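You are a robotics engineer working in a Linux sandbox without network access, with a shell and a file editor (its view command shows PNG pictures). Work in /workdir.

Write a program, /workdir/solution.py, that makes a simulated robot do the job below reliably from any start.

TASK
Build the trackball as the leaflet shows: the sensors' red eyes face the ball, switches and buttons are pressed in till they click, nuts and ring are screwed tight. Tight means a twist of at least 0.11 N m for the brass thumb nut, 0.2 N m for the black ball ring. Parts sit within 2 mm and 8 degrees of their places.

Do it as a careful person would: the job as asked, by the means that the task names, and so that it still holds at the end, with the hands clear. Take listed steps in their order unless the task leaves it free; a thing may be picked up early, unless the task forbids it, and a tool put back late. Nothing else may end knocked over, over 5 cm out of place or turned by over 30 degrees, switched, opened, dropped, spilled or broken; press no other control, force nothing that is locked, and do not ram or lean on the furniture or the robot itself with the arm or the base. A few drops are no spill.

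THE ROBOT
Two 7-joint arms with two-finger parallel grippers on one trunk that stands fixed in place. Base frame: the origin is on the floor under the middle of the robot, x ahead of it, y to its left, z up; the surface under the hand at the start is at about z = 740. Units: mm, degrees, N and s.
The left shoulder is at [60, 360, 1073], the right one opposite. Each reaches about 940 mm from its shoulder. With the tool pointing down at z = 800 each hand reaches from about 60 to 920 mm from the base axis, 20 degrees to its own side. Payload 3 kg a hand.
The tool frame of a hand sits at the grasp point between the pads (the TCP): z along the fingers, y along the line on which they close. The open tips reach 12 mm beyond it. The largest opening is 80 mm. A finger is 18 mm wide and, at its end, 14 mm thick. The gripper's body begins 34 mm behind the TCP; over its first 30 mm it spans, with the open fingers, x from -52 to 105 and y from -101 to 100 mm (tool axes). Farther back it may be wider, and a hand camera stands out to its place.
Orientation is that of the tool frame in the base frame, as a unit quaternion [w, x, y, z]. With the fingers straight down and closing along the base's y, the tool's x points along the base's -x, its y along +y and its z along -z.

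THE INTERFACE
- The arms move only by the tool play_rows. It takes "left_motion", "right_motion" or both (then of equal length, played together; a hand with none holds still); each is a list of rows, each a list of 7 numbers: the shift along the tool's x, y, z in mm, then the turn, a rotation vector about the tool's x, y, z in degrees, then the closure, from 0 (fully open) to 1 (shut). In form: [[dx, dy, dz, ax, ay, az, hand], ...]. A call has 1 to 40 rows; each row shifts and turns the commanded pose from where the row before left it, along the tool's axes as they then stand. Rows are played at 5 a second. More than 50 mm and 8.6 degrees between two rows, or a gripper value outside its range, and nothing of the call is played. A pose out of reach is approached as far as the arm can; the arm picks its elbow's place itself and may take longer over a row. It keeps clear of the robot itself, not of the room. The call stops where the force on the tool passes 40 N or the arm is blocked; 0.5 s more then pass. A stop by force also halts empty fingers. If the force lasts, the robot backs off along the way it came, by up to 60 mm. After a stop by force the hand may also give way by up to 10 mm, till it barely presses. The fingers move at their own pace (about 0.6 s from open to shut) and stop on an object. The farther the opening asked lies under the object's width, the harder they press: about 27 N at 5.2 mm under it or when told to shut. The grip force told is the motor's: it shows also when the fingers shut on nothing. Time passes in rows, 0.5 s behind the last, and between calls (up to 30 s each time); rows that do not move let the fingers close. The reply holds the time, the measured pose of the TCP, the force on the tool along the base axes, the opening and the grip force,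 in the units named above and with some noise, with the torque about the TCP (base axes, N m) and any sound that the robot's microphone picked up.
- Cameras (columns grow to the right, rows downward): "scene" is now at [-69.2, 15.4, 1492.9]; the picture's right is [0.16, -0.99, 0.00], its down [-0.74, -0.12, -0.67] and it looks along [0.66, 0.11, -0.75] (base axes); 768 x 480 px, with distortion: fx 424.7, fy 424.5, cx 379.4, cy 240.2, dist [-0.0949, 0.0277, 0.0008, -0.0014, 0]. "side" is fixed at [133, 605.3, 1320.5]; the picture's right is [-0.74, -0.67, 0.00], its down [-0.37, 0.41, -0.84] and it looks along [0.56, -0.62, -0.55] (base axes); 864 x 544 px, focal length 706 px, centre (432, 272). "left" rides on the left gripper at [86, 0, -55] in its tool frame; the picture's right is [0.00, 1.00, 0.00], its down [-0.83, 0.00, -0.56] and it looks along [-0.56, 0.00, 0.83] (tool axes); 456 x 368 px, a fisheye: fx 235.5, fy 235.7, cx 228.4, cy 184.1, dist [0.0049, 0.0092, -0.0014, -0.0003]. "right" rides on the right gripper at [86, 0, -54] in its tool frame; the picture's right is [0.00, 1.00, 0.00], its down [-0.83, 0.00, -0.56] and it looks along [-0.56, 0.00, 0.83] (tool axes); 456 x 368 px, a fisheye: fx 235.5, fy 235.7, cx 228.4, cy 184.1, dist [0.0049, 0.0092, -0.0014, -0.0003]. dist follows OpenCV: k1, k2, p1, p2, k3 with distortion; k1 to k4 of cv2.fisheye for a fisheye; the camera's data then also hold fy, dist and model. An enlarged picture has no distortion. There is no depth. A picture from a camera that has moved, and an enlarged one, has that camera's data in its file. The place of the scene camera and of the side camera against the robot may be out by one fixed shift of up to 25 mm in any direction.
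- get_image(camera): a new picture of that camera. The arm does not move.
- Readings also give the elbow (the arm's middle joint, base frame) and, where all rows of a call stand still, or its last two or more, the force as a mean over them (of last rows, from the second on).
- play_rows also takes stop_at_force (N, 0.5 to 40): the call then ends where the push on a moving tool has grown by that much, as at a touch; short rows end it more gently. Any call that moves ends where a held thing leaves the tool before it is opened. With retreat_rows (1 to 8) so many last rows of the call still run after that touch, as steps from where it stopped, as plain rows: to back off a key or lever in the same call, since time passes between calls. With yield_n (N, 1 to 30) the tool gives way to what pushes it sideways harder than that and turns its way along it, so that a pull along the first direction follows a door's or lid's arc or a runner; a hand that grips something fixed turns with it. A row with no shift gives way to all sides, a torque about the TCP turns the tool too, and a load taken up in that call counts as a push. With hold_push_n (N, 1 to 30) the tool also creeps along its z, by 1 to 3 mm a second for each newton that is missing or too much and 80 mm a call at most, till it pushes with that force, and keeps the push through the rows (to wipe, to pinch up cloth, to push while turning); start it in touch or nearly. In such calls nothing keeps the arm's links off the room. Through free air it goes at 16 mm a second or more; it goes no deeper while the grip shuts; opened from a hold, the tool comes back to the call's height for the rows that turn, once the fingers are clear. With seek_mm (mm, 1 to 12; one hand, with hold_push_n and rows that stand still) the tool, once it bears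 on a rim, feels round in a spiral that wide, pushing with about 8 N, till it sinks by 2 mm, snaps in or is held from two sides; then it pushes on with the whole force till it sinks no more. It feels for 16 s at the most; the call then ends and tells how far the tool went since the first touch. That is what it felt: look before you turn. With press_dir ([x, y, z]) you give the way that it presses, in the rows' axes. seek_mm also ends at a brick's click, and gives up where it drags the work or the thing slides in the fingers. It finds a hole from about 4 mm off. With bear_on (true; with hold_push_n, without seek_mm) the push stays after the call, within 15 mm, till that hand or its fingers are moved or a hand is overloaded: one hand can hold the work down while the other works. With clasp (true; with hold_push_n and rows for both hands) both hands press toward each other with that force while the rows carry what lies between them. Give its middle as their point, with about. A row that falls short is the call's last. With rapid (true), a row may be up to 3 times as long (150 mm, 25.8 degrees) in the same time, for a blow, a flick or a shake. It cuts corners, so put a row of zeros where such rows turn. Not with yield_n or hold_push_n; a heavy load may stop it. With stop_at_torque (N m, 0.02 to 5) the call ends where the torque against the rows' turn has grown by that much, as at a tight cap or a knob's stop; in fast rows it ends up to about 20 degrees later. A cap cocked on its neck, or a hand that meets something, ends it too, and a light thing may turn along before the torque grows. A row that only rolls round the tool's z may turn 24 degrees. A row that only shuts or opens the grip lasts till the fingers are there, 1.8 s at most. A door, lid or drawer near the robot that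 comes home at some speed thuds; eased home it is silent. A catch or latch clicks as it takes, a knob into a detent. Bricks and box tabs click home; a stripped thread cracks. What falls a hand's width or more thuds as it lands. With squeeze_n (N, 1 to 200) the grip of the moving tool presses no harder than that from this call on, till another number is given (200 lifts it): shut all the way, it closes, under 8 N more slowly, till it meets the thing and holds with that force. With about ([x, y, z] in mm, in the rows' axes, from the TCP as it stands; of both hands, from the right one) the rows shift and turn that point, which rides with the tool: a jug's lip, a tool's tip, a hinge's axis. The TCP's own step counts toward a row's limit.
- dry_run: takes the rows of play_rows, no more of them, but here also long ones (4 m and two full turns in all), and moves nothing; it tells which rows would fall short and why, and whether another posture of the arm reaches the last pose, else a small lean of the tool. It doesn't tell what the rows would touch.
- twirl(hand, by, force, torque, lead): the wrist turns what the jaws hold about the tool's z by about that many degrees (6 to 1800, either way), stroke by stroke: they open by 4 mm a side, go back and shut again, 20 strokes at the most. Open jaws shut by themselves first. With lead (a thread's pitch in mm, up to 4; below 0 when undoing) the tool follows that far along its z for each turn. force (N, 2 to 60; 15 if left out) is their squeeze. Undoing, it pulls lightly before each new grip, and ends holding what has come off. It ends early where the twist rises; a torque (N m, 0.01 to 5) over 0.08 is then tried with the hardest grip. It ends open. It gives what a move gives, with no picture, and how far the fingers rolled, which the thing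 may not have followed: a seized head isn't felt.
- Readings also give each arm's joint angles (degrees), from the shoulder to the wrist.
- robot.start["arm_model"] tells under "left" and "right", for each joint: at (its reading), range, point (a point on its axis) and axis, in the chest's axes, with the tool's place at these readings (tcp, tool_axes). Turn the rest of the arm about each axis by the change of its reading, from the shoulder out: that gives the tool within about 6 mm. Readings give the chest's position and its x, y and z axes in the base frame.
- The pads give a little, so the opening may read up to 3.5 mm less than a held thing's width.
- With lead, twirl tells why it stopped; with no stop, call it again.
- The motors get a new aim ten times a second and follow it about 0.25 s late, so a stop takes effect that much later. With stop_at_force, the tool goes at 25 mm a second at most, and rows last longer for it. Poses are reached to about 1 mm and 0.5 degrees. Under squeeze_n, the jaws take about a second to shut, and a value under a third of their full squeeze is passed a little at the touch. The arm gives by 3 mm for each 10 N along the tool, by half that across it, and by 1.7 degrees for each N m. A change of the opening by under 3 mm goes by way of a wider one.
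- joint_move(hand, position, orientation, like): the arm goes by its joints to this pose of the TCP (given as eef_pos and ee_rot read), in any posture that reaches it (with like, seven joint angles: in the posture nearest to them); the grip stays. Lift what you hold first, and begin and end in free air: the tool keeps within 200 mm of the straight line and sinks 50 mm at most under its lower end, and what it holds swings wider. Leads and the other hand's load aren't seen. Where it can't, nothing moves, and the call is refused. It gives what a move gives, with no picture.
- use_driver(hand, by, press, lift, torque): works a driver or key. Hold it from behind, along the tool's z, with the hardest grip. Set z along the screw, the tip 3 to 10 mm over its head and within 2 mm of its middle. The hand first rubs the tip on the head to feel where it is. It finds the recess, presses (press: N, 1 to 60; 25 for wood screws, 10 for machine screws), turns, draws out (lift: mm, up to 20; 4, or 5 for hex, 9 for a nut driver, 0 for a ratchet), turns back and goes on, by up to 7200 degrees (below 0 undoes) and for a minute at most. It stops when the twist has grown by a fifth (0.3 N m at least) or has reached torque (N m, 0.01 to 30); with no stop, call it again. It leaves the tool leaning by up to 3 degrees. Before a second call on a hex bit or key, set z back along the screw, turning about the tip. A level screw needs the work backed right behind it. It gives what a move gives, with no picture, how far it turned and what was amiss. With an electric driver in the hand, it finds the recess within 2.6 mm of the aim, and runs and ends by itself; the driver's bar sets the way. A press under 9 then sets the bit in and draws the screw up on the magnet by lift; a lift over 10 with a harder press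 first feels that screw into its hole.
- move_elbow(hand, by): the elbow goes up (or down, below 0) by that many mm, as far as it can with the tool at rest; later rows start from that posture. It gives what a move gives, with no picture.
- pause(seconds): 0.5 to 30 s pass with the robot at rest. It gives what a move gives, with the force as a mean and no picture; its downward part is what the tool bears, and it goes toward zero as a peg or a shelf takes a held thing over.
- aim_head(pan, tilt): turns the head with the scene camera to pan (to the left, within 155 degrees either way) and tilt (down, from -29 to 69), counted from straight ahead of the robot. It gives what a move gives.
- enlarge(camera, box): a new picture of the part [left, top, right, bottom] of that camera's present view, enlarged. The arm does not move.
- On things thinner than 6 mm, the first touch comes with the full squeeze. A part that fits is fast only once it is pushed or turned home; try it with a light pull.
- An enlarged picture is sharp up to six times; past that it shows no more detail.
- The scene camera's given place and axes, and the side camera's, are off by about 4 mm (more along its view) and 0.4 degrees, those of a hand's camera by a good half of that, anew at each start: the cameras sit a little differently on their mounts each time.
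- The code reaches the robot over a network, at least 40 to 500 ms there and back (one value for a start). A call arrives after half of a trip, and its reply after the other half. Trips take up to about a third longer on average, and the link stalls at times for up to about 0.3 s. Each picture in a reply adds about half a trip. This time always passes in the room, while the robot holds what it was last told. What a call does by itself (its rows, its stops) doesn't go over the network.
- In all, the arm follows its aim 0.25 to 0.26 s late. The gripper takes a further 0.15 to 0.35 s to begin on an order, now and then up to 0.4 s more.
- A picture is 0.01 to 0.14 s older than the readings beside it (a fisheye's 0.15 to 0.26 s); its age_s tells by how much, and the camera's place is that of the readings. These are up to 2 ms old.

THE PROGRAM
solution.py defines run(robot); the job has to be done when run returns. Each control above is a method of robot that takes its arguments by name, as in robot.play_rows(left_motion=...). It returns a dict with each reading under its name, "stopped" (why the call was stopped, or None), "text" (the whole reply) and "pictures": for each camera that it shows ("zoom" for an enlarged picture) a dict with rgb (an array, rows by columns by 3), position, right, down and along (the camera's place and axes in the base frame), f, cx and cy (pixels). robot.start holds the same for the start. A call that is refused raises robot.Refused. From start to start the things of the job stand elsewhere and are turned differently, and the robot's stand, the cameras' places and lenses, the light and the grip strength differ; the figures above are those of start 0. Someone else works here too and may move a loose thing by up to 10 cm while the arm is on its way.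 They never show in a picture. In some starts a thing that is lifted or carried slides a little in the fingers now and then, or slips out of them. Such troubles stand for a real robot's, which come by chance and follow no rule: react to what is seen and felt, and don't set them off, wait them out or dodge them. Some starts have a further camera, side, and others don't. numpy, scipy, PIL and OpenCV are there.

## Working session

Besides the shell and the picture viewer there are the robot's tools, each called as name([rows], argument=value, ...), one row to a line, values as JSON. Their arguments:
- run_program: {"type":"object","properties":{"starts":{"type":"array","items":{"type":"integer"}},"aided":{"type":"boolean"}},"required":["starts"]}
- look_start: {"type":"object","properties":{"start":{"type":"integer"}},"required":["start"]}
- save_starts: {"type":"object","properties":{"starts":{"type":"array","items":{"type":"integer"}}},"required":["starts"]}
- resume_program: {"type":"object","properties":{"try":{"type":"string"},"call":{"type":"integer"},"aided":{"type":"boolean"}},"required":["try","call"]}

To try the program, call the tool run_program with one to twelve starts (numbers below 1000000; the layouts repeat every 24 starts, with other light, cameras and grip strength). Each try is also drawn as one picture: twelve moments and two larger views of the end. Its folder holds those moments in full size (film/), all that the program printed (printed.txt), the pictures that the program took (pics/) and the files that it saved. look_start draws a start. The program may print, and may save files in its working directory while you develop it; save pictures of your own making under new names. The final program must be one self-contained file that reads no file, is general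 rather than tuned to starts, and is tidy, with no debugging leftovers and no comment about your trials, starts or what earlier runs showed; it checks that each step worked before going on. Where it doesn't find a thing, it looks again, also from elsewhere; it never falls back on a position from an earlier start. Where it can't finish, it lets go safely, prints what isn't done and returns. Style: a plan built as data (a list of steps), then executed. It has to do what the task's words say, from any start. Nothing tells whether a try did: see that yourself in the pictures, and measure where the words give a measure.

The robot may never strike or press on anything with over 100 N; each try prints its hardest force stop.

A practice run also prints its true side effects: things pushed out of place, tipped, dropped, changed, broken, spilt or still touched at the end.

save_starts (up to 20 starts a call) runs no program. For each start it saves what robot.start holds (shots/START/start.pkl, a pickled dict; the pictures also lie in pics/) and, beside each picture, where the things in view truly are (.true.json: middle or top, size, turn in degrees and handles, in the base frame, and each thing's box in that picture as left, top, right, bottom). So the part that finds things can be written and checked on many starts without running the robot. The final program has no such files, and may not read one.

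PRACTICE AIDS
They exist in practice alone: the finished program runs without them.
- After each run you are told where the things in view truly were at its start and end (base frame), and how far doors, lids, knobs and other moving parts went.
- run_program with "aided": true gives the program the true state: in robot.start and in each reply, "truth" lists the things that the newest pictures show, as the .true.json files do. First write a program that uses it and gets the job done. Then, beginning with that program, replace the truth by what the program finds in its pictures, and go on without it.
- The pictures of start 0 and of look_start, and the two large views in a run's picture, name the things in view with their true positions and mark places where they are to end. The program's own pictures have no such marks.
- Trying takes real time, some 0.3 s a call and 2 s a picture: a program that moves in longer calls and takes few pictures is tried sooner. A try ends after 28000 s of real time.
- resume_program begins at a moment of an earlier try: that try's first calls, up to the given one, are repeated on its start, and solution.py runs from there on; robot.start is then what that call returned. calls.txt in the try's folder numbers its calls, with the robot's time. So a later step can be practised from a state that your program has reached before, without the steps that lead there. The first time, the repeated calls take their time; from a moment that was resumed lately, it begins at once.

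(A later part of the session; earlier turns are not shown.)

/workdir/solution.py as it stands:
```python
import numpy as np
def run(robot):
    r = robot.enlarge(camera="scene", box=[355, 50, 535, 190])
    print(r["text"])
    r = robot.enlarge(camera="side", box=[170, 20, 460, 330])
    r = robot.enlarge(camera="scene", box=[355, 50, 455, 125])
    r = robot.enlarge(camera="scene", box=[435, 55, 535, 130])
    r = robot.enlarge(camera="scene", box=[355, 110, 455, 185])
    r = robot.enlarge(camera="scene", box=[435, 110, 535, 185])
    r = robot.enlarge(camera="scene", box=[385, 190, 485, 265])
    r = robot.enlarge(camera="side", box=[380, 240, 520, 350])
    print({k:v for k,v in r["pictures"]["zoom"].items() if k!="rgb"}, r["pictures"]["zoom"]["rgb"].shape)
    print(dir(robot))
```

View /workdir/pics/a.png

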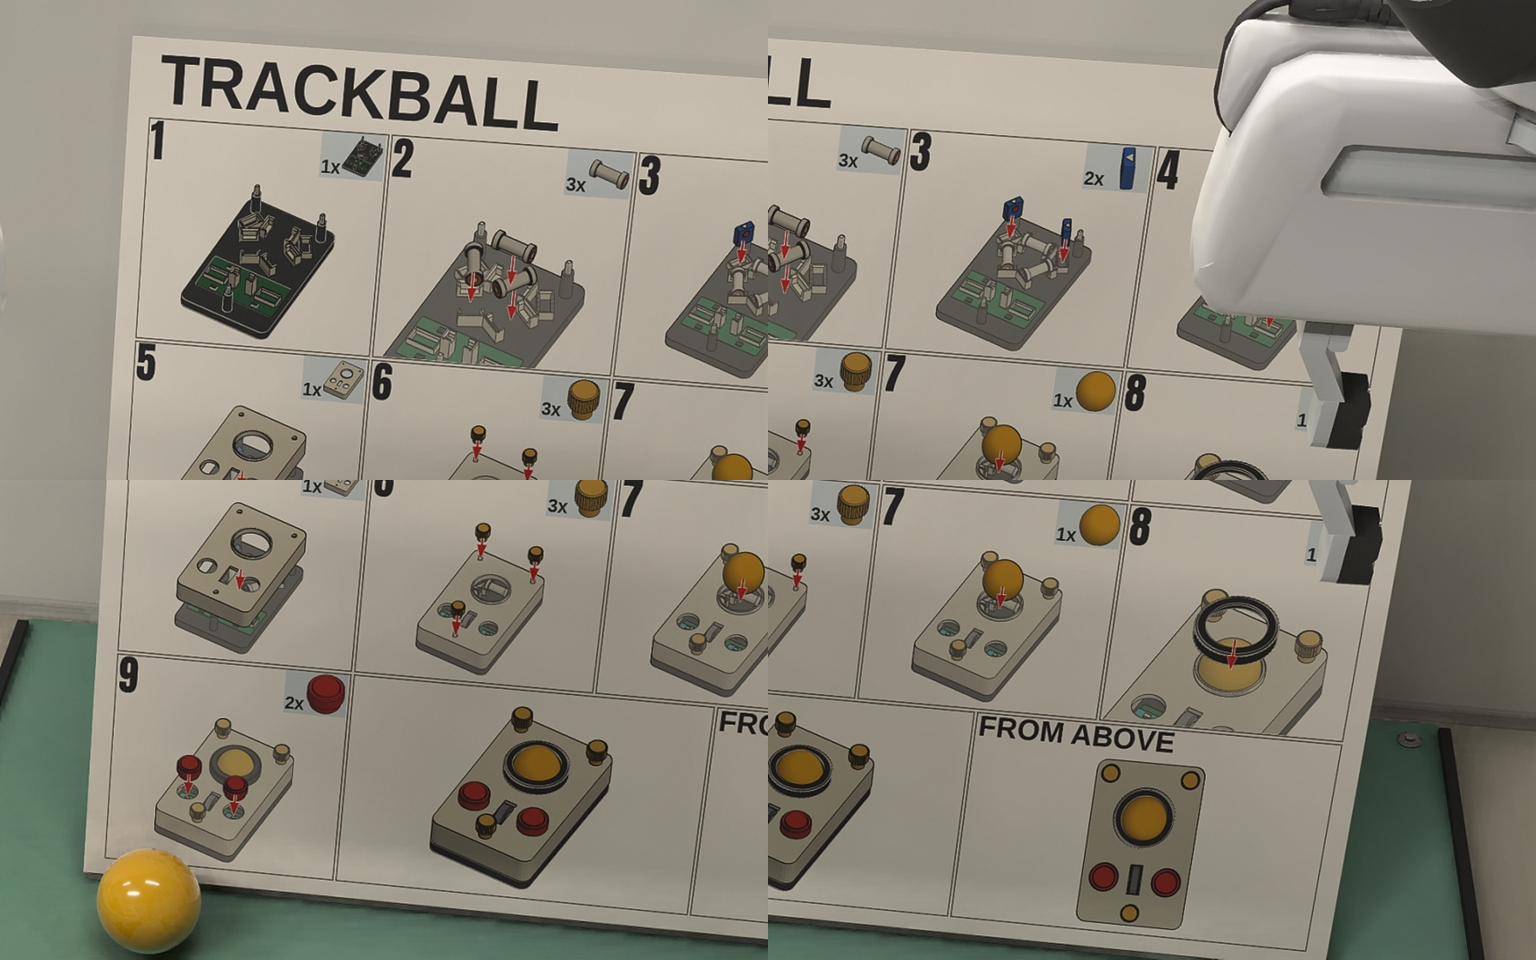

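View /workdir/runs/002_start0/pics/008_zoom.png

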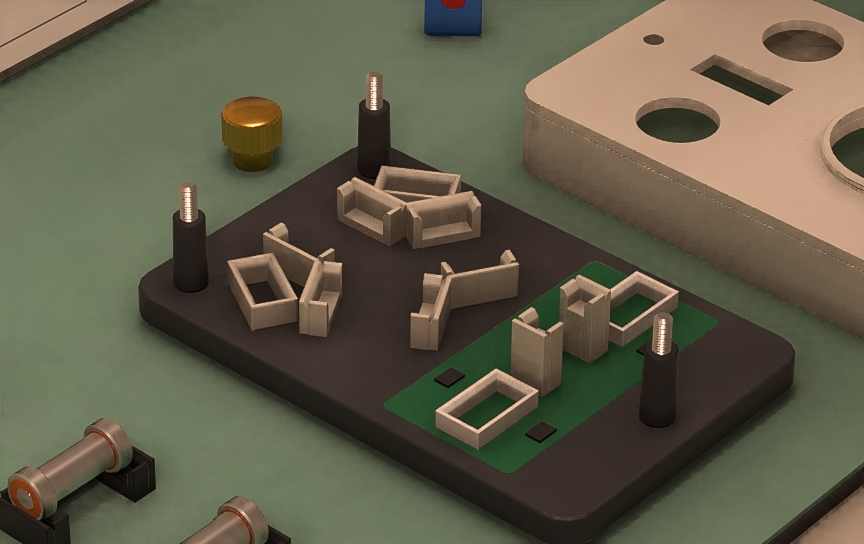

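```bash
cd /workdir; python3 - <<'E'
import json,glob
for s in range(12):
    T={}
    for f in glob.glob(f'shots/{s}/pics/*.true.json'):
        for t in json.load(open(f))['things']:
            T[(t['name'],tuple(t['centre']))]=t
    print('---',s,len(T))
    print('; '.join(f"{k[0].split()[-1]} {[int(x) for x in k[1]]} y{int(t['yaw'])} t{t['tilt']}" for k,t in sorted(T.items())))
E
```

```text
--- 0 16
ring [760, -166, 752] y-90 t0; sensor [644, -209, 757] y175 t0; sensor [745, -107, 757] y-140 t0; nut [566, 180, 756] y80 t0; nut [593, -210, 756] y-56 t0; nut [741, -11, 756] y1 t0; wheel [732, 138, 763] y-90 t15; button [397, 170, 749] y-17 t0; button [498, 286, 749] y-108 t0; roller [568, 138, 759] y-90 t11; roller [616, 138, 759] y-90 t11; roller [664, 138, 759] y-90 t11; switch [495, 189, 749] y-169 t0; switch [704, 339, 749] y129 t0; cover [603, -110, 762] y89 t0; ball [792, 195, 769] y-137 t95
--- 1 16
ring [680, -190, 752] y-87 t0; sensor [493, 69, 750] y81 t0; sensor [779, 61, 757] y30 t0; nut [610, -216, 756] y129 t0; nut [730, 178, 756] y-88 t0; nut [775, 173, 756] y-154 t0; wheel [732, 138, 763] y-90 t15; button [495, 362, 749] y-139 t0; button [508, 22, 754] y42 t50; roller [568, 138, 759] y-90 t11; roller [616, 138, 759] y-90 t11; roller [664, 138, 759] y-90 t11; switch [664, 262, 755] y-68 t0; switch [697, 320, 749] y110 t0; cover [518, -115, 761] y-105 t4; ball [776, 258, 769] y177 t0
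--- 2 16
ring [717, -109, 752] y-48 t0; sensor [617, -170, 757] y-15 t0; sensor [634, -71, 757] y-127 t0; nut [490, -9, 749] y79 t90; nut [743, -223, 756] y102 t0; nut [785, -165, 756] y31 t0; wheel [732, 138, 763] y-90 t15; button [576, 328, 749] y27 t0; button [758, 18, 756] y-42 t0; roller [568, 138, 759] y-90 t11; roller [616, 138, 759] y-90 t11; roller [664, 138, 759] y-90 t11; switch [662, 188, 755] y93 t0; switch [762, 184, 755] y-64 t0; cover [524, -144, 762] y-180 t0; ball [702, 278, 769] y68 t0
--- 3 16
ring [768, -293, 752] y-124 t0; sensor [500, 23, 749] y2 t90; sensor [695, 62, 757] y70 t0; nut [608, -328, 756] y140 t0; nut [799, -119, 756] y-92 t0; nut [799, -53, 756] y38 t0; wheel [732, 38, 763] y-90 t15; button [538, 217, 749] y138 t0; button [635, 254, 749] y-53 t0; roller [568, 38, 759] y-90 t11; roller [616, 38, 759] y-90 t11; roller [664, 38, 759] y-90 t11; switch [477, 29, 749] y-73 t0; switch [731, 90, 755] y47 t0; cover [618, -230, 762] y-90 t0; ball [497, 140, 762] y-114 t0
--- 4 16
ring [774, -201, 752] y-79 t0; sensor [497, 142, 750] y6 t0; sensor [724, -96, 757] y-88 t0; nut [644, -87, 756] y38 t0; nut [694, -201, 756] y-12 t0; nut [783, 25, 756] y162 t0; wheel [732, 138, 763] y-90 t15; button [511, 71, 752] y109 t23; button [783, 231, 756] y-138 t0; roller [568, 138, 759] y-90 t11; roller [616, 138, 759] y-90 t11; roller [664, 138, 759] y-90 t11; switch [674, 180, 755] y-143 t0; switch [701, 356, 749] y149 t0; cover [529, -141, 762] y-28 t0; ball [491, 270, 762] y-131 t0
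--- 5 16
ring [747, -253, 752] y-90 t0; sensor [804, -47, 757] y153 t0; sensor [806, -150, 757] y-68 t0; nut [735, -152, 756] y-84 t0; nut [740, -120, 756] y2 t0; nut [766, -20, 756] y-177 t0; wheel [732, 38, 763] y-90 t15; button [653, 181, 758] y49 t8; button [660, 125, 758] y-90 t0; roller [568, 38, 759] y-90 t11; roller [616, 38, 759] y-90 t11; roller [664, 38, 759] y-90 t11; switch [450, 93, 749] y-65 t0; switch [659, 233, 749] y-139 t0; cover [528, -266, 762] y113 t0; ball [506, 210, 762] y85 t0
--- 6 16
ring [765, -295, 752] y164 t0; sensor [525, 25, 757] y-113 t0; sensor [749, 173, 757] y-22 t0; nut [497, -91, 749] y141 t0; nut [799, 85, 756] y21 t0; nut [805, -95, 756] y93 t0; wheel [732, 38, 763] y-90 t15; button [700, 219, 749] y-90 t0; button [788, 131, 756] y14 t0; roller [568, 38, 759] y-90 t11; roller [616, 38, 759] y-90 t11; roller [664, 38, 759] y-90 t11; switch [548, 176, 755] y-107 t0; switch [748, -8, 755] y-165 t0; cover [591, -212, 762] y87 t0; ball [550, 115, 769] y-62 t0
--- 7 16
ring [760, -66, 752] y-90 t0; sensor [650, 198, 757] y81 t0; sensor [744, -135, 757] y177 t0; nut [656, -121, 756] y-124 t0; nut [728, 42, 756] y131 t0; nut [738, 80, 756] y-126 t0; wheel [732, 238, 763] y-90 t15; button [501, 219, 754] y88 t90; button [505, 297, 749] y59 t0; roller [568, 238, 759] y-90 t11; roller [616, 238, 759] y-90 t11; roller [664, 238, 759] y-90 t11; switch [500, 156, 749] y142 t0; switch [751, 163, 755] y-45 t0; cover [568, -7, 762] y87 t0; ball [501, 423, 762] y-48 t0
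--- 8 16
ring [760, -266, 752] y-90 t0; sensor [503, -131, 744] y62 t90; sensor [707, -180, 757] y68 t0; nut [737, -117, 756] y77 t0; nut [764, -190, 756] y-90 t0; nut [777, -102, 756] y-4 t0; wheel [732, 38, 763] y-90 t15; button [511, 176, 752] y176 t23; button [745, 176, 756] y-179 t0; roller [568, 38, 759] y-90 t11; roller [616, 38, 759] y-90 t11; roller [664, 38, 759] y-90 t11; switch [470, -24, 749] y-119 t0; switch [530, -98, 755] y-45 t0; cover [545, -231, 762] y84 t0; ball [660, 198, 773] y-95 t0
--- 9 16
ring [800, -76, 752] y-122 t0; sensor [585, 274, 757] y-126 t0; sensor [784, 18, 757] y-57 t0; nut [609, -114, 756] y38 t0; nut [688, -116, 756] y-111 t0; nut [834, 99, 756] y-63 t0; wheel [782, 238, 763] y-90 t15; button [555, 118, 753] y85 t71; button [809, 381, 757] y-135 t6; roller [618, 238, 759] y-90 t11; roller [666, 238, 759] y-90 t11; roller [714, 238, 759] y-90 t11; switch [434, 311, 749] y-93 t0; switch [750, 473, 749] y20 t0; cover [668, -30, 762] y-90 t0; ball [649, 366, 769] y-37 t0
--- 10 16
ring [780, -265, 752] y-7 t0; sensor [792, -334, 757] y-109 t0; sensor [796, -43, 757] y-39 t0; nut [496, -101, 749] y-63 t0; nut [592, -7, 756] y91 t0; nut [789, -192, 756] y9 t0; wheel [732, 38, 763] y-90 t15; button [432, 60, 749] y-110 t0; button [506, 107, 749] y109 t0; roller [568, 38, 759] y-90 t11; roller [616, 38, 759] y-90 t11; roller [664, 38, 759] y-90 t11; switch [513, 215, 749] y-115 t0; switch [751, 170, 755] y-138 t0; cover [618, -230, 762] y-90 t0; ball [504, 27, 762] y-106 t0
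--- 11 16
ring [740, -293, 752] y87 t0; sensor [608, -7, 757] y72 t0; sensor [804, -159, 757] y81 t0; nut [508, -58, 749] y91 t0; nut [703, -230, 756] y-156 t0; nut [751, -99, 756] y83 t0; wheel [732, 38, 763] y-90 t15; button [596, 241, 749] y52 t0; button [644, 217, 749] y-92 t0; roller [568, 38, 759] y-90 t11; roller [616, 38, 759] y-90 t11; roller [664, 38, 759] y-90 t11; switch [512, -129, 752] y-22 t24; switch [679, -165, 755] y22 t0; cover [539, -246, 762] y-133 t0; ball [491, 79, 762] y-138 t0
```

View /workdir/pics/m1.png

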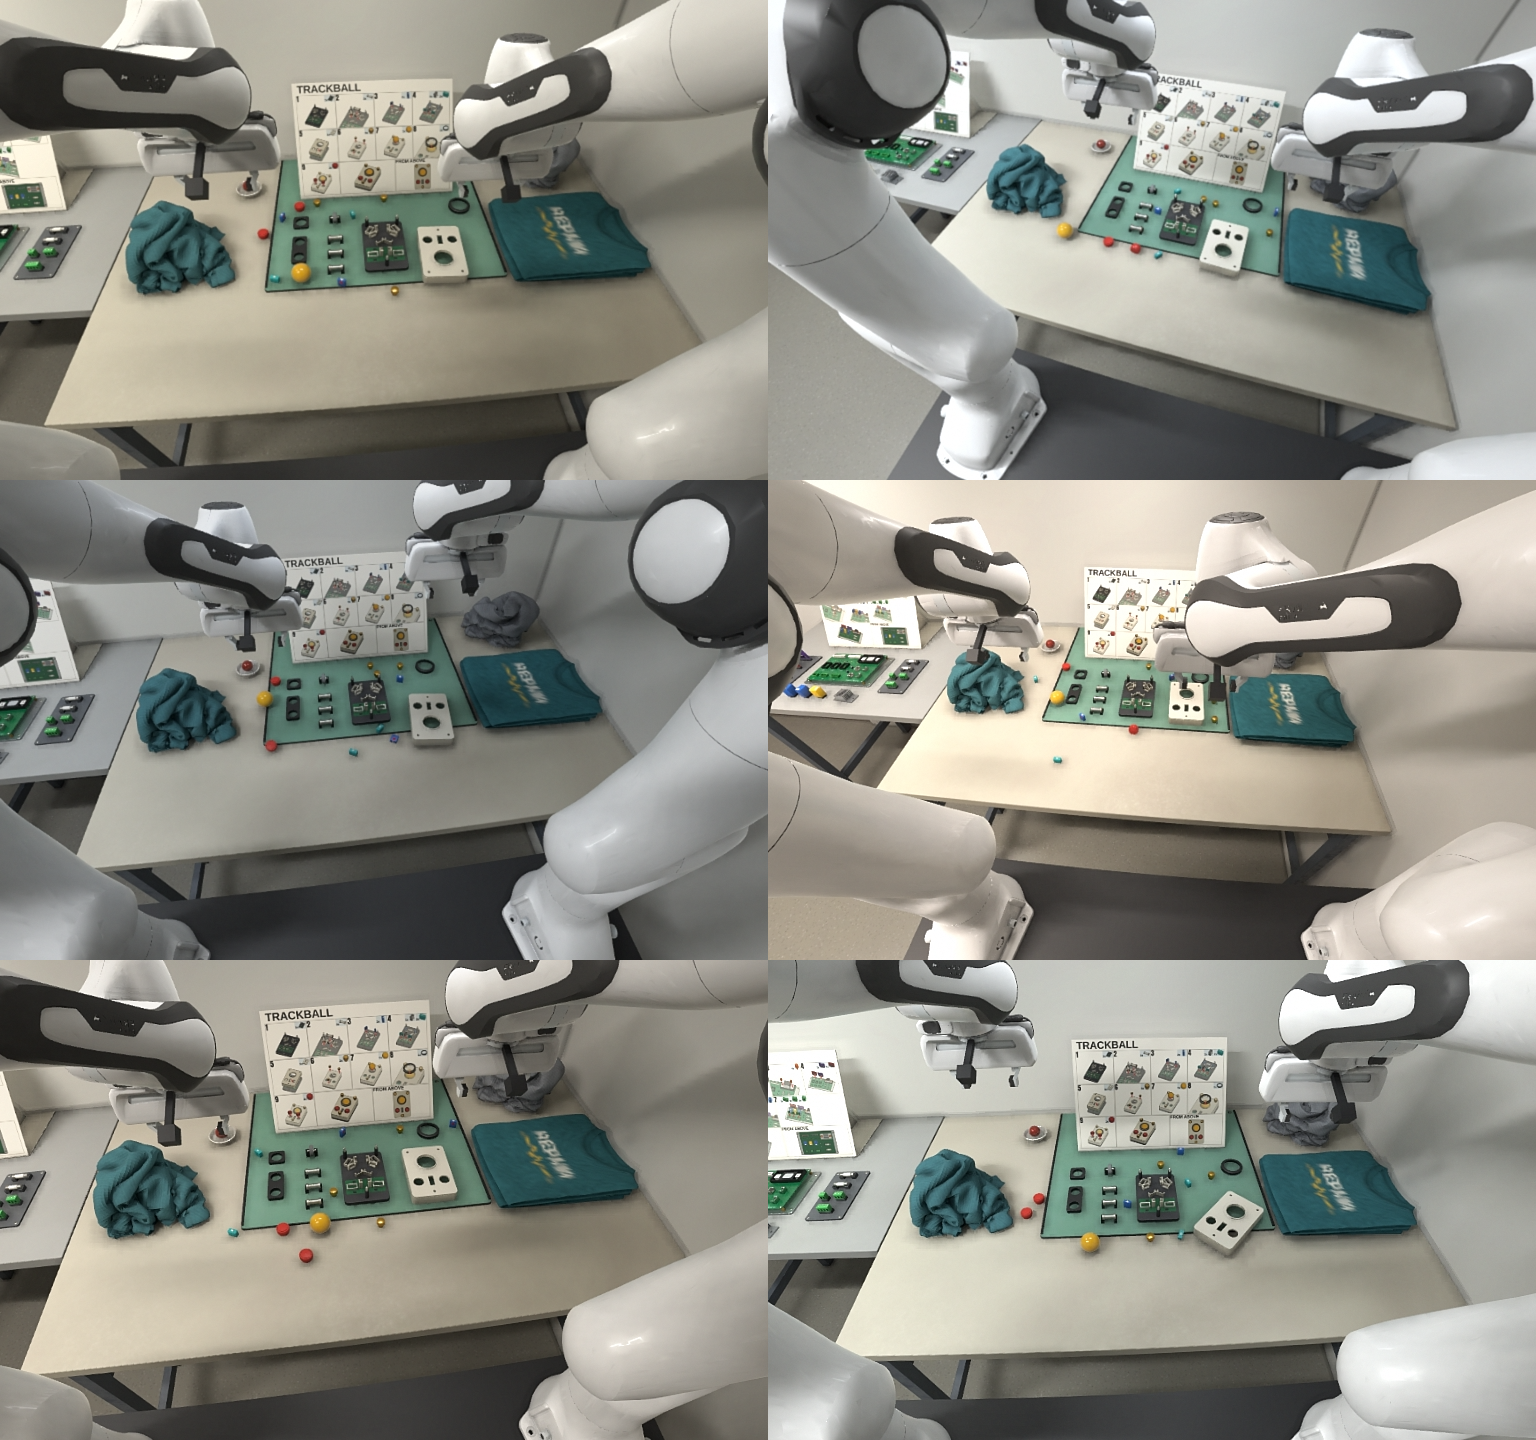

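```bash
mkdir -p /workdir/dev; cd /workdir; cat > dev/xlib.py <<'E'
import numpy as np, cv2, pickle
from scipy.spatial.transform import Rotation as Rot
np.set_printoptions(precision=2, suppress=True, linewidth=200)
R0 = np.diag([-1.0, 1.0, -1.0])
def Rz(d): return Rot.from_euler('z', d, degrees=True).as_matrix()
def Ry(d): return Rot.from_euler('y', d, degrees=True).as_matrix()
def Rx(d): return Rot.from_euler('x', d, degrees=True).as_matrix()
def q2R(q): return Rot.from_quat([q[1], q[2], q[3], q[0]]).as_matrix()
def project(pic, P):
    P = np.atleast_2d(P) - pic['position']
    x, y, z = P @ pic['right'], P @ pic['down'], P @ pic['along']
    fy = pic.get('fy', pic['f']); m = pic.get('model')
    if m == 'fisheye':
        r = np.hypot(x, y); th = np.arctan2(r, z); k = pic['dist']
        d = th * (1 + k[0]*th**2 + k[1]*th**4 + k[2]*th**6 + k[3]*th**8) / np.maximum(r, 1e-9)
        u, v = x*d, y*d
    else:
        u, v = x/z, y/z
        if m == 'radial':
            k1, k2, p1, p2, k3 = pic['dist']; r2 = u*u+v*v; g = 1+k1*r2+k2*r2*r2+k3*r2**3
            u, v = u*g+2*p1*u*v+p2*(r2+2*u*u), v*g+p1*(r2+2*v*v)+2*p2*u*v
    return np.stack([pic['f']*u+pic['cx'], fy*v+pic['cy']], -1)
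class X:
    def __init__(s, robot):
        s.r = robot; s.last = robot.start; s.grip = {'left': 0.0, 'right': 0.0}; s.log = []
    def pose(s, h): return np.array(s.last[h+'_eef_pos'], float), q2R(s.last[h+'_ee_rot'])
    def call(s, name, **k):
        r = getattr(s.r, name)(**k)
        if 'left_eef_pos' in r or 'right_eef_pos' in r: s.last = {**s.last, **r}
        return r
    def rows(s, h, p, R, step=40, astep=8, grip=None):
        p0, Ra = s.pose(h); p = np.array(p, float)
        rv = Rot.from_matrix(Ra.T @ R).as_rotvec(degrees=True)
        n = max(1, int(np.ceil(max(np.linalg.norm(p-p0)/step, np.linalg.norm(rv)/astep))))
        g = s.grip[h] if grip is None else grip
        out = []; Rc = Ra
        for i in range(n):
            out.append([*map(float, Rc.T @ (p-p0)/n), *map(float, rv/n), g]); Rc = Rc @ Rot.from_rotvec(rv/n, degrees=True).as_matrix()
        return out
    def go(s, h, p, R, step=40, astep=8, grip=None, **k):
        rows = s.rows(h, p, R, step, astep, grip)
        if grip is not None: s.grip[h] = grip
        for i in range(0, len(rows), 40):
            r = s.call('play_rows', **{h+'_motion': rows[i:i+40]}, **k)
            if r['stopped']: print('STOP', r['stopped']); break
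        p1, R1 = s.pose(h)
        s.err = (p1-p, Rot.from_matrix(R.T@R1).as_rotvec(degrees=True))
        return r
    def img(s, cam, tag=''):
        r = s.call('get_image', camera=cam); pic = r['pictures'][cam]; s.keep(cam, pic, tag); return pic
    def keep(s, cam, pic, tag):
        s.log.append(dict(cam=cam, pic=pic, tag=tag, state={k: v for k, v in s.last.items() if k not in ('pictures', 'text', 'arm_model')}))
    def zoom(s, cam, pic, P, half, tag=''):
        u, v = project(pic, P)[0]; H, W = pic['rgb'].shape[:2]; hv = half*H/W
        u = np.clip(u, half, W-half); v = np.clip(v, hv, H-hv)
        r = s.call('enlarge', camera=cam, box=[int(u-half), int(v-hv), int(u+half), int(v+hv)])
        z = r['pictures']['zoom']; s.keep(cam, z, tag); return z
    def save(s): pickle.dump(s.log, open('log.pkl', 'wb'))
def look_pose(P, dist, yaw, pitch):
    """tool pose whose camera looks at P; pitch = lean of the tool about its y (0: fingers down; 34: camera looks straight down)"""
    R = Rz(yaw) @ Ry(pitch) @ R0
    a = R @ np.array([-0.563, 0, 0.8265]); c = np.array(P, float) - dist*a
    return c - R @ np.array([86, 0, -54.5]), R
E
cat > dev/mk.sh <<'E'
#!/bin/bash
cat /workdir/dev/xlib.py "$1" > /workdir/solution.py
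E
chmod +x dev/mk.sh
cat > dev/e1.py <<'E'
def run(robot):
    x = X(robot)
    sc = robot.start['pictures']['scene']
    x.zoom('scene', sc, [900, -230, 950], 50, 'leaf')
    r = x.go('right', [500, -300, 1000], R0); print(r['text']); print(x.err, list(r.keys()), list(r['pictures']))
    B = [630, 25, 760]
    for i, (d, yaw, pit) in enumerate([(220, 0, 34), (200, 0, 0), (200, -90, 0), (200, -90, 34), (200,-170,10)]):
        p, R = look_pose(B, d, yaw, pit)
        r = x.go('left', p, R); print(p, x.err, r['left_joint angles'], r['time'])
        r = x.go('left', p, R); print('  again', x.err)
        pic = x.img('left', f'base{i}')
        z = x.zoom('left', pic, B, 110, f'base{i}z')
        if i == 0:
            print({k: v for k, v in z.items() if k != 'rgb'})
            for dx, dy in [(40, 25), (40, -25), (-35, 25), (-35, -25)]:
                x.zoom('left', pic, [B[0]+dx, B[1]+dy, 760], 50, 'baseq')
    x.save()
E
dev/mk.sh dev/e1.py
```

```text
(no output)
```

run_program(starts=[0])

```text
start 0: the program ran to its end; ended at 26 s after 26 calls; force stops 0; side effects: none; picture: runs/003_start0/film.png
truly, at the start (base frame, mm): steel roller middle [568.0, 138.0, 759.0], turned -90.0 degrees; steel roller middle [616.0, 138.0, 759.0], turned -90.0 degrees; steel roller middle [664.0, 138.0, 759.0], turned -90.0 degrees; blue sensor middle [745.0, -107.0, 757.0], turned -140.0 degrees; blue sensor middle [644.0, -209.0, 757.0], turned 175.0 degrees; grey scroll wheel middle [732.0, 138.0, 763.0], turned -90.0 degrees; trackball cover middle [603.0, -110.0, 762.0], turned 89.0 degrees; yellow ball middle [792.0, 195.0, 769.0], turned -137.0 degrees; teal click switch middle [495.0, 189.0, 749.0], turned -169.0 degrees; teal click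 switch middle [704.0, 339.0, 749.0], turned 129.0 degrees; brass thumb nut middle [566.0, 180.0, 756.0], turned 80.0 degrees; brass thumb nut middle [593.0, -210.0, 756.0], turned -56.0 degrees; brass thumb nut middle [741.0, -11.0, 756.0], turned 1.0 degrees; black ball ring middle [760.0, -166.0, 752.0], turned -90.0 degrees; red button middle [397.0, 170.0, 749.0], turned -17.0 degrees; red button middle [498.0, 286.0, 749.0], turned -108.0 degrees
truly, at the end (base frame, mm): steel roller middle [568.0, 138.0, 759.0], turned -90.0 degrees; steel roller middle [616.0, 138.0, 759.0], turned -90.0 degrees; steel roller middle [664.0, 138.0, 759.0], turned -90.0 degrees; blue sensor middle [745.0, -107.0, 757.0], turned -140.0 degrees; blue sensor middle [644.0, -209.0, 757.0], turned 175.0 degrees; grey scroll wheel middle [732.0, 138.0, 763.0], turned -90.0 degrees; trackball cover middle [603.0, -110.0, 762.0], turned 89.0 degrees; yellow ball middle [792.0, 195.0, 769.0], turned -137.0 degrees; teal click switch middle [495.0, 189.0, 749.0], turned -169.0 degrees; teal click switch middle [704.0, 339.0, 749.0], turned 129.0 degrees; brass thumb nut middle [566.0, 180.0, 756.0], turned 80.0 degrees; brass thumb nut middle [593.0, -210.0, 756.0], turned -56.0 degrees; brass thumb nut middle [741.0, -11.0, 756.0], turned 1.0 degrees; black ball ring middle [760.0, -166.0, 752.0], turned -90.0 degrees; red button middle [397.0, 170.0, 749.0], turned -17.0 degrees; red button middle [498.0, 286.0, 749.0], turned -108.0 degrees
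time: 2.3
left_eef_pos: [620.5, 303.6, 1044.6]
left_ee_rot: [0.0, 0.0, 1.0, 0.0]
left_force: [0.4, 0.9, -0.1]
left_torque: [0.01, 0.0, -0.01]
left_width: 79.9
left_grasp_force: 0.0
left_joint angles: [5.8, 4.1, 0.0, 117.4, 0.0, 58.5, 5.8]
left_elbow: [163.3, 351.8, 1382.6]
right_eef_pos: [498.9, -300.2, 999.7]
right_ee_rot: [0.002, 0.0, 1.0, 0.001]
right_force: [-0.1, -0.9, 0.9]
right_torque: [-0.01, 0.0, 0.01]
right_width: 79.9
right_grasp_force: 0.0
right_joint angles: [8.7, -12.5, -1.0, 144.1, -0.1, 48.3, 7.8]
right_elbow: [73.4, -357.7, 1397.5]
right joints allow a turn about the tool's z of: [110.0, -220.0]
chest position: [0.2, 0.1, 1073.1]
chest axes: [[1.0, -0.0001, -0.0001], [0.0001, 1.0, -0.0002], [0.0001, 0.0002, 1.0]]
head pan, tilt: [9.2, 48.2]
(array([-1.1, -0.2, -0.3]), array([-0.11, -0.23,  0.  ])) ['stopped', 'text', 'time', 'left_eef_pos', 'left_ee_rot', 'left_force', 'left_torque', 'left_width', 'left_grasp_force', 'left_joint angles', 'left_elbow', 'right_eef_pos', 'right_ee_rot', 'right_force', 'right_torque', 'right_width', 'right_grasp_force', 'right_joint angles', 'right_elbow', "right joints allow a turn about the tool's z of", 'chest position', 'chest axes', 'head pan, tilt', 'pictures'] []
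[669.81  25.   886.73] (array([-1.61,  4.7 ,  2.27]), array([ 0.07, -0.65, -0.22])) [21.2, 70.4, 9.1, 31.5, 6.1, 108.5, 27.1] 5.1
  again (array([-2.11,  4.8 ,  1.47]), array([ 0.07, -0.65, -0.22]))
{'position': array([626.3,  29.2, 981.2]), 'right': array([-0.,  1.,  0.]), 'down': array([1.  , 0.  , 0.02]), 'along': array([ 0.02,  0.  , -1.  ]), 'f': 429.2, 'cx': 240.9, 'cy': 228.0, 'age_s': 0.244}
[603.4  25.  870.8] (array([-0.6, -0.2,  0.2]), array([0.11, 0.  , 0.34])) [23.4, 30.3, 8.8, 107.4, -6.5, 42.7, 35.5] 10.0
  again (array([ 0.2, -0.6,  0.4]), array([ 0.  ,  0.11, -0.23]))
[630.   51.6 870.8] (array([0.1, 0.3, 0.3]), array([-0.16, -0.  ,  0.16])) [6.5, 34.1, 23.9, 104.4, -18.8, 45.3, -50.0] 14.9
  again (array([0.1, 0.3, 0.2]), array([-0.16, -0.  ,  0.16]))
[630.   -14.91 866.73] (array([0.3 , 1.11, 0.17]), array([0.59, 0.13, 0.01])) [32.3, 53.4, 12.6, 67.3, -34.3, 87.0, -37.6] 19.0
  again (array([ 0.4 , -0.59,  0.17]), array([-0.23, -0.28,  0.19]))
[636.85  26.21 873.74] (array([-0.85, -0.21,  0.16]), array([ 0.15,  0.15, -0.01])) [2.5, 36.3, 31.2, 105.0, -38.5, 40.9, -113.7] 24.3
  again (array([0.45, 0.19, 0.26]), array([ 0.16,  0.26, -0.24]))
```

```bash
cd /workdir; ls runs; ls runs/*/ | tail -12; cat runs/003*/printed.txt; ls runs/003*/pics | grep png | tr '\n' ' '
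```

```text
002_start0
003_start0
pics
printed.txt
solution.py

runs/003_start0/:
calls.txt
film
film.png
log.pkl
pics
printed.txt
solution.py
time: 2.3
left_eef_pos: [620.5, 303.6, 1044.6]
left_ee_rot: [0.0, 0.0, 1.0, 0.0]
left_force: [0.4, 0.9, -0.1]
left_torque: [0.01, 0.0, -0.01]
left_width: 79.9
left_grasp_force: 0.0
left_joint angles: [5.8, 4.1, 0.0, 117.4, 0.0, 58.5, 5.8]
left_elbow: [163.3, 351.8, 1382.6]
right_eef_pos: [498.9, -300.2, 999.7]
right_ee_rot: [0.002, 0.0, 1.0, 0.001]
right_force: [-0.1, -0.9, 0.9]
right_torque: [-0.01, 0.0, 0.01]
right_width: 79.9
right_grasp_force: 0.0
right_joint angles: [8.7, -12.5, -1.0, 144.1, -0.1, 48.3, 7.8]
right_elbow: [73.4, -357.7, 1397.5]
right joints allow a turn about the tool's z of: [110.0, -220.0]
chest position: [0.2, 0.1, 1073.1]
chest axes: [[1.0, -0.0001, -0.0001], [0.0001, 1.0, -0.0002], [0.0001, 0.0002, 1.0]]
head pan, tilt: [9.2, 48.2]
(array([-1.1, -0.2, -0.3]), array([-0.11, -0.23,  0.  ])) ['stopped', 'text', 'time', 'left_eef_pos', 'left_ee_rot', 'left_force', 'left_torque', 'left_width', 'left_grasp_force', 'left_joint angles', 'left_elbow', 'right_eef_pos', 'right_ee_rot', 'right_force', 'right_torque', 'right_width', 'right_grasp_force', 'right_joint angles', 'right_elbow', "right joints allow a turn about the tool's z of", 'chest position', 'chest axes', 'head pan, tilt', 'pictures'] []
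[669.81  25.   886.73] (array([-1.61,  4.7 ,  2.27]), array([ 0.07, -0.65, -0.22])) [21.2, 70.4, 9.1, 31.5, 6.1, 108.5, 27.1] 5.1
  again (array([-2.11,  4.8 ,  1.47]), array([ 0.07, -0.65, -0.22]))
{'position': array([626.3,  29.2, 981.2]), 'right': array([-0.,  1.,  0.]), 'down': array([1.  , 0.  , 0.02]), 'along': array([ 0.02,  0.  , -1.  ]), 'f': 429.2, 'cx': 240.9, 'cy': 228.0, 'age_s': 0.244}
[603.4  25.  870.8] (array([-0.6, -0.2,  0.2]), array([0.11, 0.  , 0.34])) [23.4, 30.3, 8.8, 107.4, -6.5, 42.7, 35.5] 10.0
  again (array([ 0.2, -0.6,  0.4]), array([ 0.  ,  0.11, -0.23]))
[630.   51.6 870.8] (array([0.1, 0.3, 0.3]), array([-0.16, -0.  ,  0.16])) [6.5, 34.1, 23.9, 104.4, -18.8, 45.3, -50.0] 14.9
  again (array([0.1, 0.3, 0.2]), array([-0.16, -0.  ,  0.16]))
[630.   -14.91 866.73] (array([0.3 , 1.11, 0.17]), array([0.59, 0.13, 0.01])) [32.3, 53.4, 12.6, 67.3, -34.3, 87.0, -37.6] 19.0
  again (array([ 0.4 , -0.59,  0.17]), array([-0.23, -0.28,  0.19]))
[636.85  26.21 873.74] (array([-0.85, -0.21,  0.16]), array([ 0.15,  0.15, -0.01])) [2.5, 36.3, 31.2, 105.0, -38.5, 40.9, -113.7] 24.3
  again (array([0.45, 0.19, 0.26]), array([ 0.16,  0.26, -0.24]))
000_left.png 000_right.png 000_scene.png 000_side.png 001_zoom.png 006_left.png 007_zoom.png 008_zoom.png 009_zoom.png 010_zoom.png 011_zoom.png 015_left.png 016_zoom.png 019_left.png 021_zoom.png 024_left.png 025_zoom.png 029_left.png 030_zoom.png 
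```

```bash
cd /workdir; cat > dev/mont.py <<'E'
import sys, cv2, numpy as np
# usage: mont.py out cols scale files...
out, cols, sc = sys.argv[1], int(sys.argv[2]), float(sys.argv[3]); fs = sys.argv[4:]
ims = [cv2.imread(f) for f in fs]
H = max(i.shape[0] for i in ims); W = max(i.shape[1] for i in ims)
t = []
for f, i in zip(fs, ims):
    c = np.zeros((H, W, 3), np.uint8); c[:i.shape[0], :i.shape[1]] = i
    c = cv2.resize(c, None, fx=sc, fy=sc, interpolation=cv2.INTER_CUBIC if sc > 1 else cv2.INTER_AREA)
    cv2.putText(c, f.split('/')[-1][:-4], (3, 14), 0, 0.45, (0, 255, 255), 1); t.append(c)
while len(t) % cols: t.append(np.zeros_like(t[0]))
cv2.imwrite(out, np.vstack([np.hstack(t[i:i+cols]) for i in range(0, len(t), cols)]))
E
p=runs/003_start0/pics; python3 dev/mont.py pics/a.png 3 1.15 $p/007_zoom.png $p/008_zoom.png $p/009_zoom.png $p/010_zoom.png $p/011_zoom.png $p/015_left.png $p/016_zoom.png $p/021_zoom.png $p/025_zoom.png
```

```text
(no output)
```

View /workdir/pics/a.png

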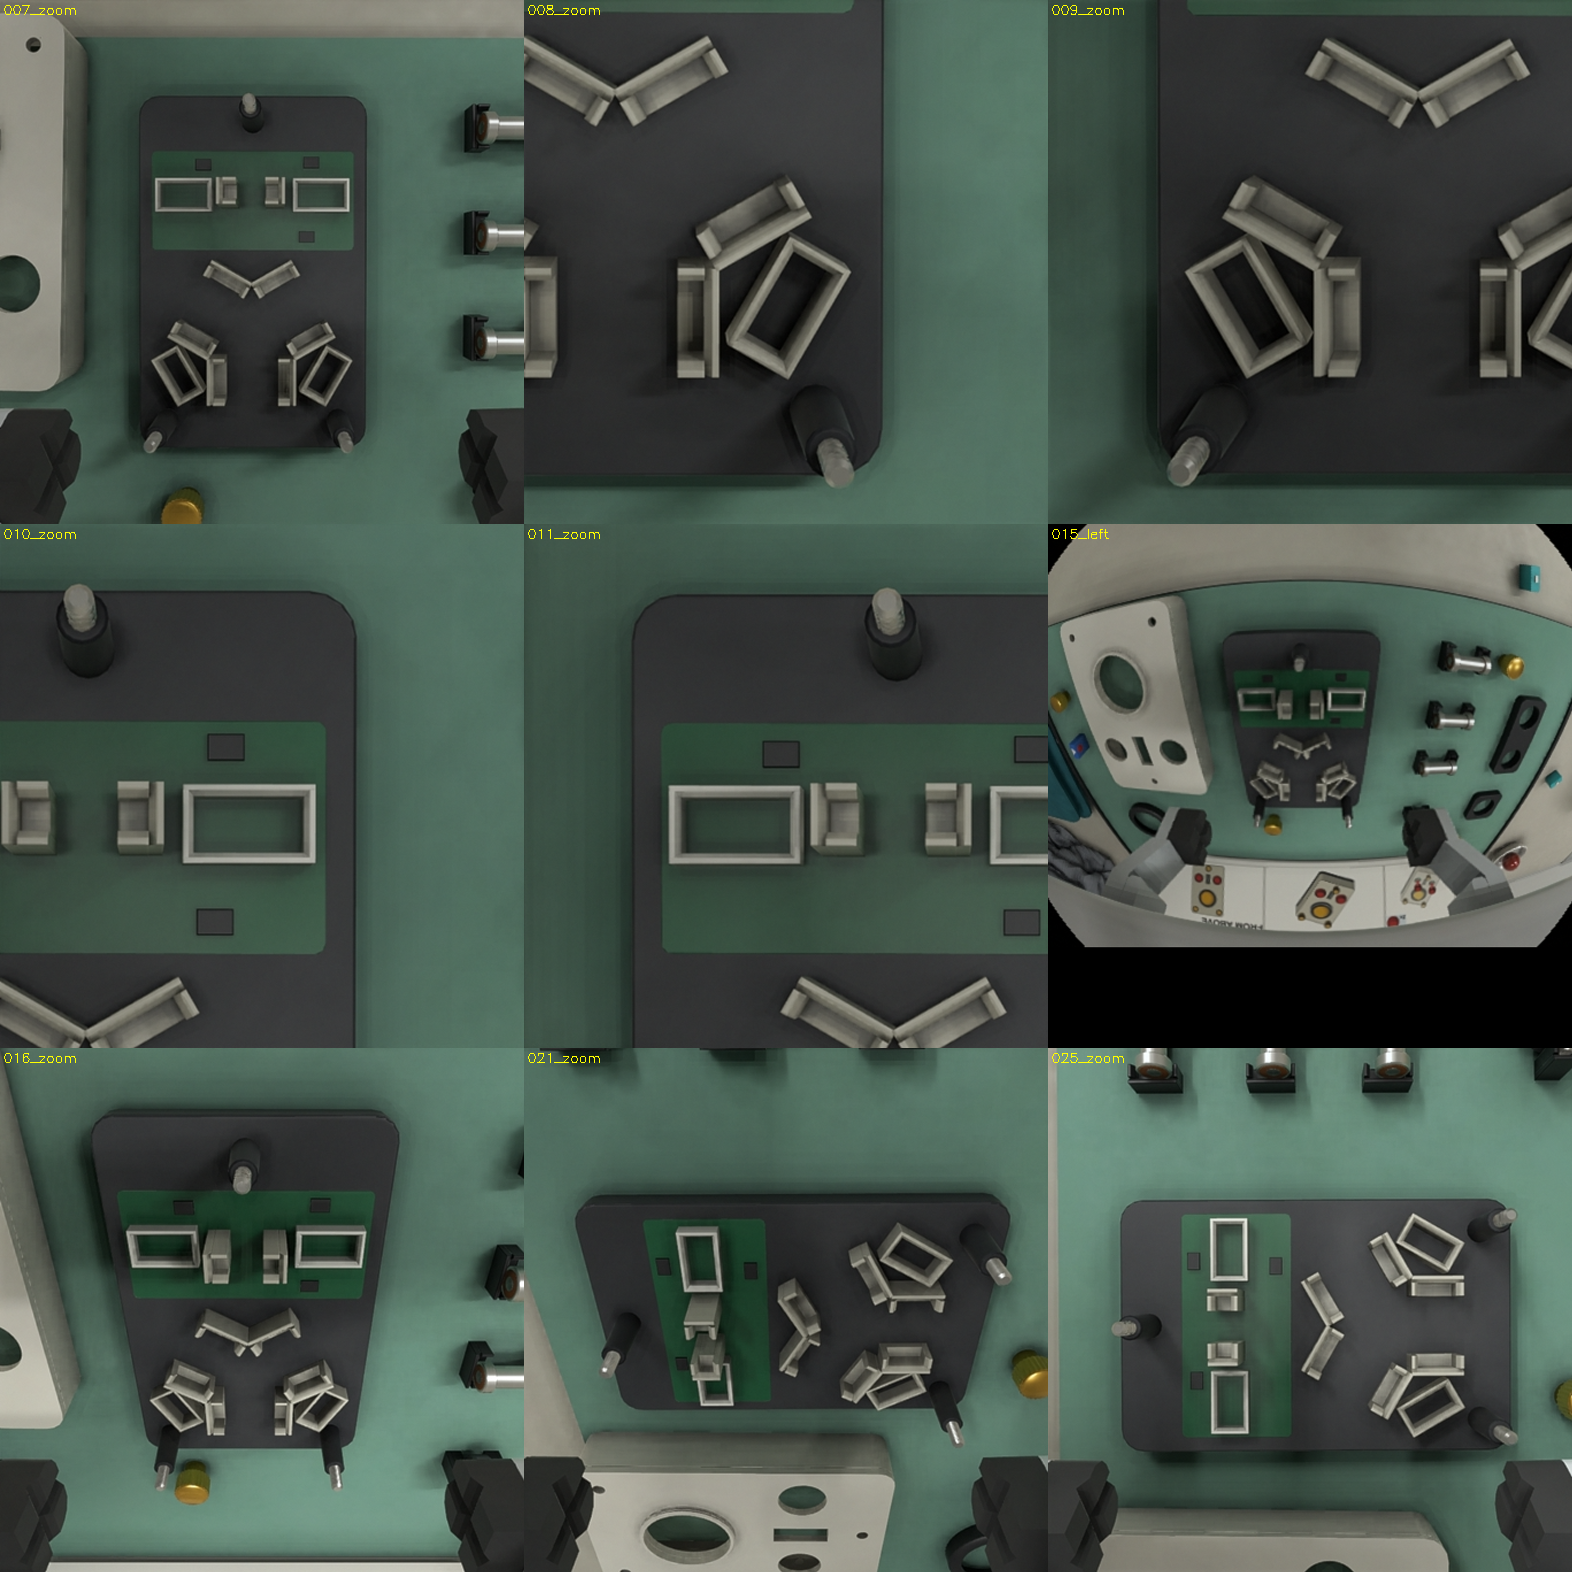

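```bash
cd /workdir; cat > dev/e2.py <<'E'
def run(robot):
    x = X(robot)
    sc = robot.start['pictures']['scene']
    x.go('right', [500, -350, 1050], R0)
    x.go('left', [500, 350, 1050], R0)
    r = x.call('enlarge', camera='scene', box=[478, 58, 536, 100])
    def view(h, P, d, yaw, pit, half, tag):
        p, R = look_pose(P, d, yaw, pit)
        r = x.go(h, p, R)
        pic = x.img(h, tag); x.zoom(h, pic, P, half, tag+'z'); return pic
    for yaw, pit in [(0, 0), (-90, 0), (-90, 34)]:
        pic = view('left', [664, 138, 759], 140, yaw, pit, 45, 'roller')
        x.zoom('left', pic, [732, 138, 763], 45, 'wheel')
    view('left', [732, 138, 763], 140, 0, 0, 45, 'wheel')
    for yaw, pit in [(0, 0), (-90, 0), (-90, 34), (-170, 0)]:
        view('left', [495, 189, 749], 130, yaw, pit, 40, 'switch')
    for yaw, pit in [(0, 34), (0, 0), (0, -20)]:
        view('left', [397, 170, 749], 130, yaw, pit, 45, 'button')
    view('left', [566, 180, 756], 130, 0, -10, 40, 'nut')
    x.go('left', [500, 350, 1050], R0)
    for yaw, pit in [(0, 0), (90, 0), (90, 34), (180,0)]:
        view('right', [644, -209, 757], 140, yaw, pit, 40, 'sensor')
    view('right', [760, -166, 752], 150, 0, 0, 60, 'ring')
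    view('right', [760, -166, 752], 150, 60, 10, 60, 'ring')
    for yaw, pit in [(0, 0), (90, 34), (90, 0), (180, 0)]:
        pic = view('right', [603, -110, 770], 200, yaw, pit, 110, 'cover')
        x.zoom('right', pic, [580, -110, 776], 45, 'coverhole')
    x.save()
E
dev/mk.sh dev/e2.py
```

```text
(no output)
```

run_program(starts=[0])

```text
start 0: the program ran to its end; ended at 84 s after 77 calls; force stops 0; side effects: none; picture: runs/004_start0/film.png
truly, at the start (base frame, mm): steel roller middle [568.0, 138.0, 759.0], turned -90.0 degrees; steel roller middle [616.0, 138.0, 759.0], turned -90.0 degrees; steel roller middle [664.0, 138.0, 759.0], turned -90.0 degrees; blue sensor middle [745.0, -107.0, 757.0], turned -140.0 degrees; blue sensor middle [644.0, -209.0, 757.0], turned 175.0 degrees; grey scroll wheel middle [732.0, 138.0, 763.0], turned -90.0 degrees; trackball cover middle [603.0, -110.0, 762.0], turned 89.0 degrees; yellow ball middle [792.0, 195.0, 769.0], turned -137.0 degrees; teal click switch middle [495.0, 189.0, 749.0], turned -169.0 degrees; teal click switch middle [704.0, 339.0, 749.0], turned 129.0 degrees; brass thumb nut middle [566.0, 180.0, 756.0], turned 80.0 degrees; brass thumb nut middle [593.0, -210.0, 756.0], turned -56.0 degrees; brass thumb nut middle [741.0, -11.0, 756.0], turned 1.0 degrees; black ball ring middle [760.0, -166.0, 752.0], turned -90.0 degrees; red button middle [397.0, 170.0, 749.0], turned -17.0 degrees; red button middle [498.0, 286.0, 749.0], turned -108.0 degrees
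truly, at the end (base frame, mm): steel roller middle [568.0, 138.0, 759.0], turned -90.0 degrees; steel roller middle [616.0, 138.0, 759.0], turned -90.0 degrees; steel roller middle [664.0, 138.0, 759.0], turned -90.0 degrees; blue sensor middle [745.0, -107.0, 757.0], turned -140.0 degrees; blue sensor middle [644.0, -209.0, 757.0], turned 175.0 degrees; grey scroll wheel middle [732.0, 138.0, 763.0], turned -90.0 degrees; trackball cover middle [603.0, -110.0, 762.0], turned 89.0 degrees; yellow ball middle [792.0, 195.0, 769.0], turned -137.0 degrees; teal click switch middle [495.0, 189.0, 749.0], turned -169.0 degrees; teal click switch middle [704.0, 339.0, 749.0], turned 129.0 degrees; brass thumb nut middle [566.0, 180.0, 756.0], turned 80.0 degrees; brass thumb nut middle [593.0, -210.0, 756.0], turned -56.0 degrees; brass thumb nut middle [741.0, -11.0, 756.0], turned 1.0 degrees; black ball ring middle [760.0, -166.0, 752.0], turned -90.0 degrees; red button middle [397.0, 170.0, 749.0], turned -17.0 degrees; red button middle [498.0, 286.0, 749.0], turned -108.0 degrees
```

```bash
cd /workdir; cat > dev/dump.py <<'E'
import sys, pickle, cv2, os, glob
d = glob.glob(f'/workdir/runs/{sys.argv[1]}*')[0]
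L = pickle.load(open(d+'/log.pkl', 'rb')); os.makedirs(d+'/L', exist_ok=True)
for i, e in enumerate(L):
    cv2.imwrite(f"{d}/L/{i:03d}_{e['tag']}.png", e['pic']['rgb'][..., ::-1])
print(d, ' '.join(sorted(os.listdir(d+'/L'))))
E
python3 dev/dump.py 004; p=runs/004_start0; python3 dev/mont.py pics/a.png 4 0.85 $p/L/*rollerz* $p/L/*wheel.png $p/L/*wheelz* $p/L/*switchz* $p/L/*buttonz* $p/L/*nutz*; ls $p/pics | head -12
```

```text
/workdir/runs/004_start0 000_roller.png 001_rollerz.png 002_wheel.png 003_roller.png 004_rollerz.png 005_wheel.png 006_roller.png 007_rollerz.png 008_wheel.png 009_wheel.png 010_wheelz.png 011_switch.png 012_switchz.png 013_switch.png 014_switchz.png 015_switch.png 016_switchz.png 017_switch.png 018_switchz.png 019_button.png 020_buttonz.png 021_button.png 022_buttonz.png 023_button.png 024_buttonz.png 025_nut.png 026_nutz.png 027_sensor.png 028_sensorz.png 029_sensor.png 030_sensorz.png 031_sensor.png 032_sensorz.png 033_sensor.png 034_sensorz.png 035_ring.png 036_ringz.png 037_ring.png 038_ringz.png 039_cover.png 040_coverz.png 041_coverhole.png 042_cover.png 043_coverz.png 044_coverhole.png 045_cover.png 046_coverz.png 047_coverhole.png 048_cover.png 049_coverz.png 050_coverhole.png
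000_left.json
000_left.png
000_right.json
000_right.png
000_scene.json
000_scene.png
000_side.json
000_side.png
003_zoom.json
003_zoom.png
006_left.json
006_left.png
```

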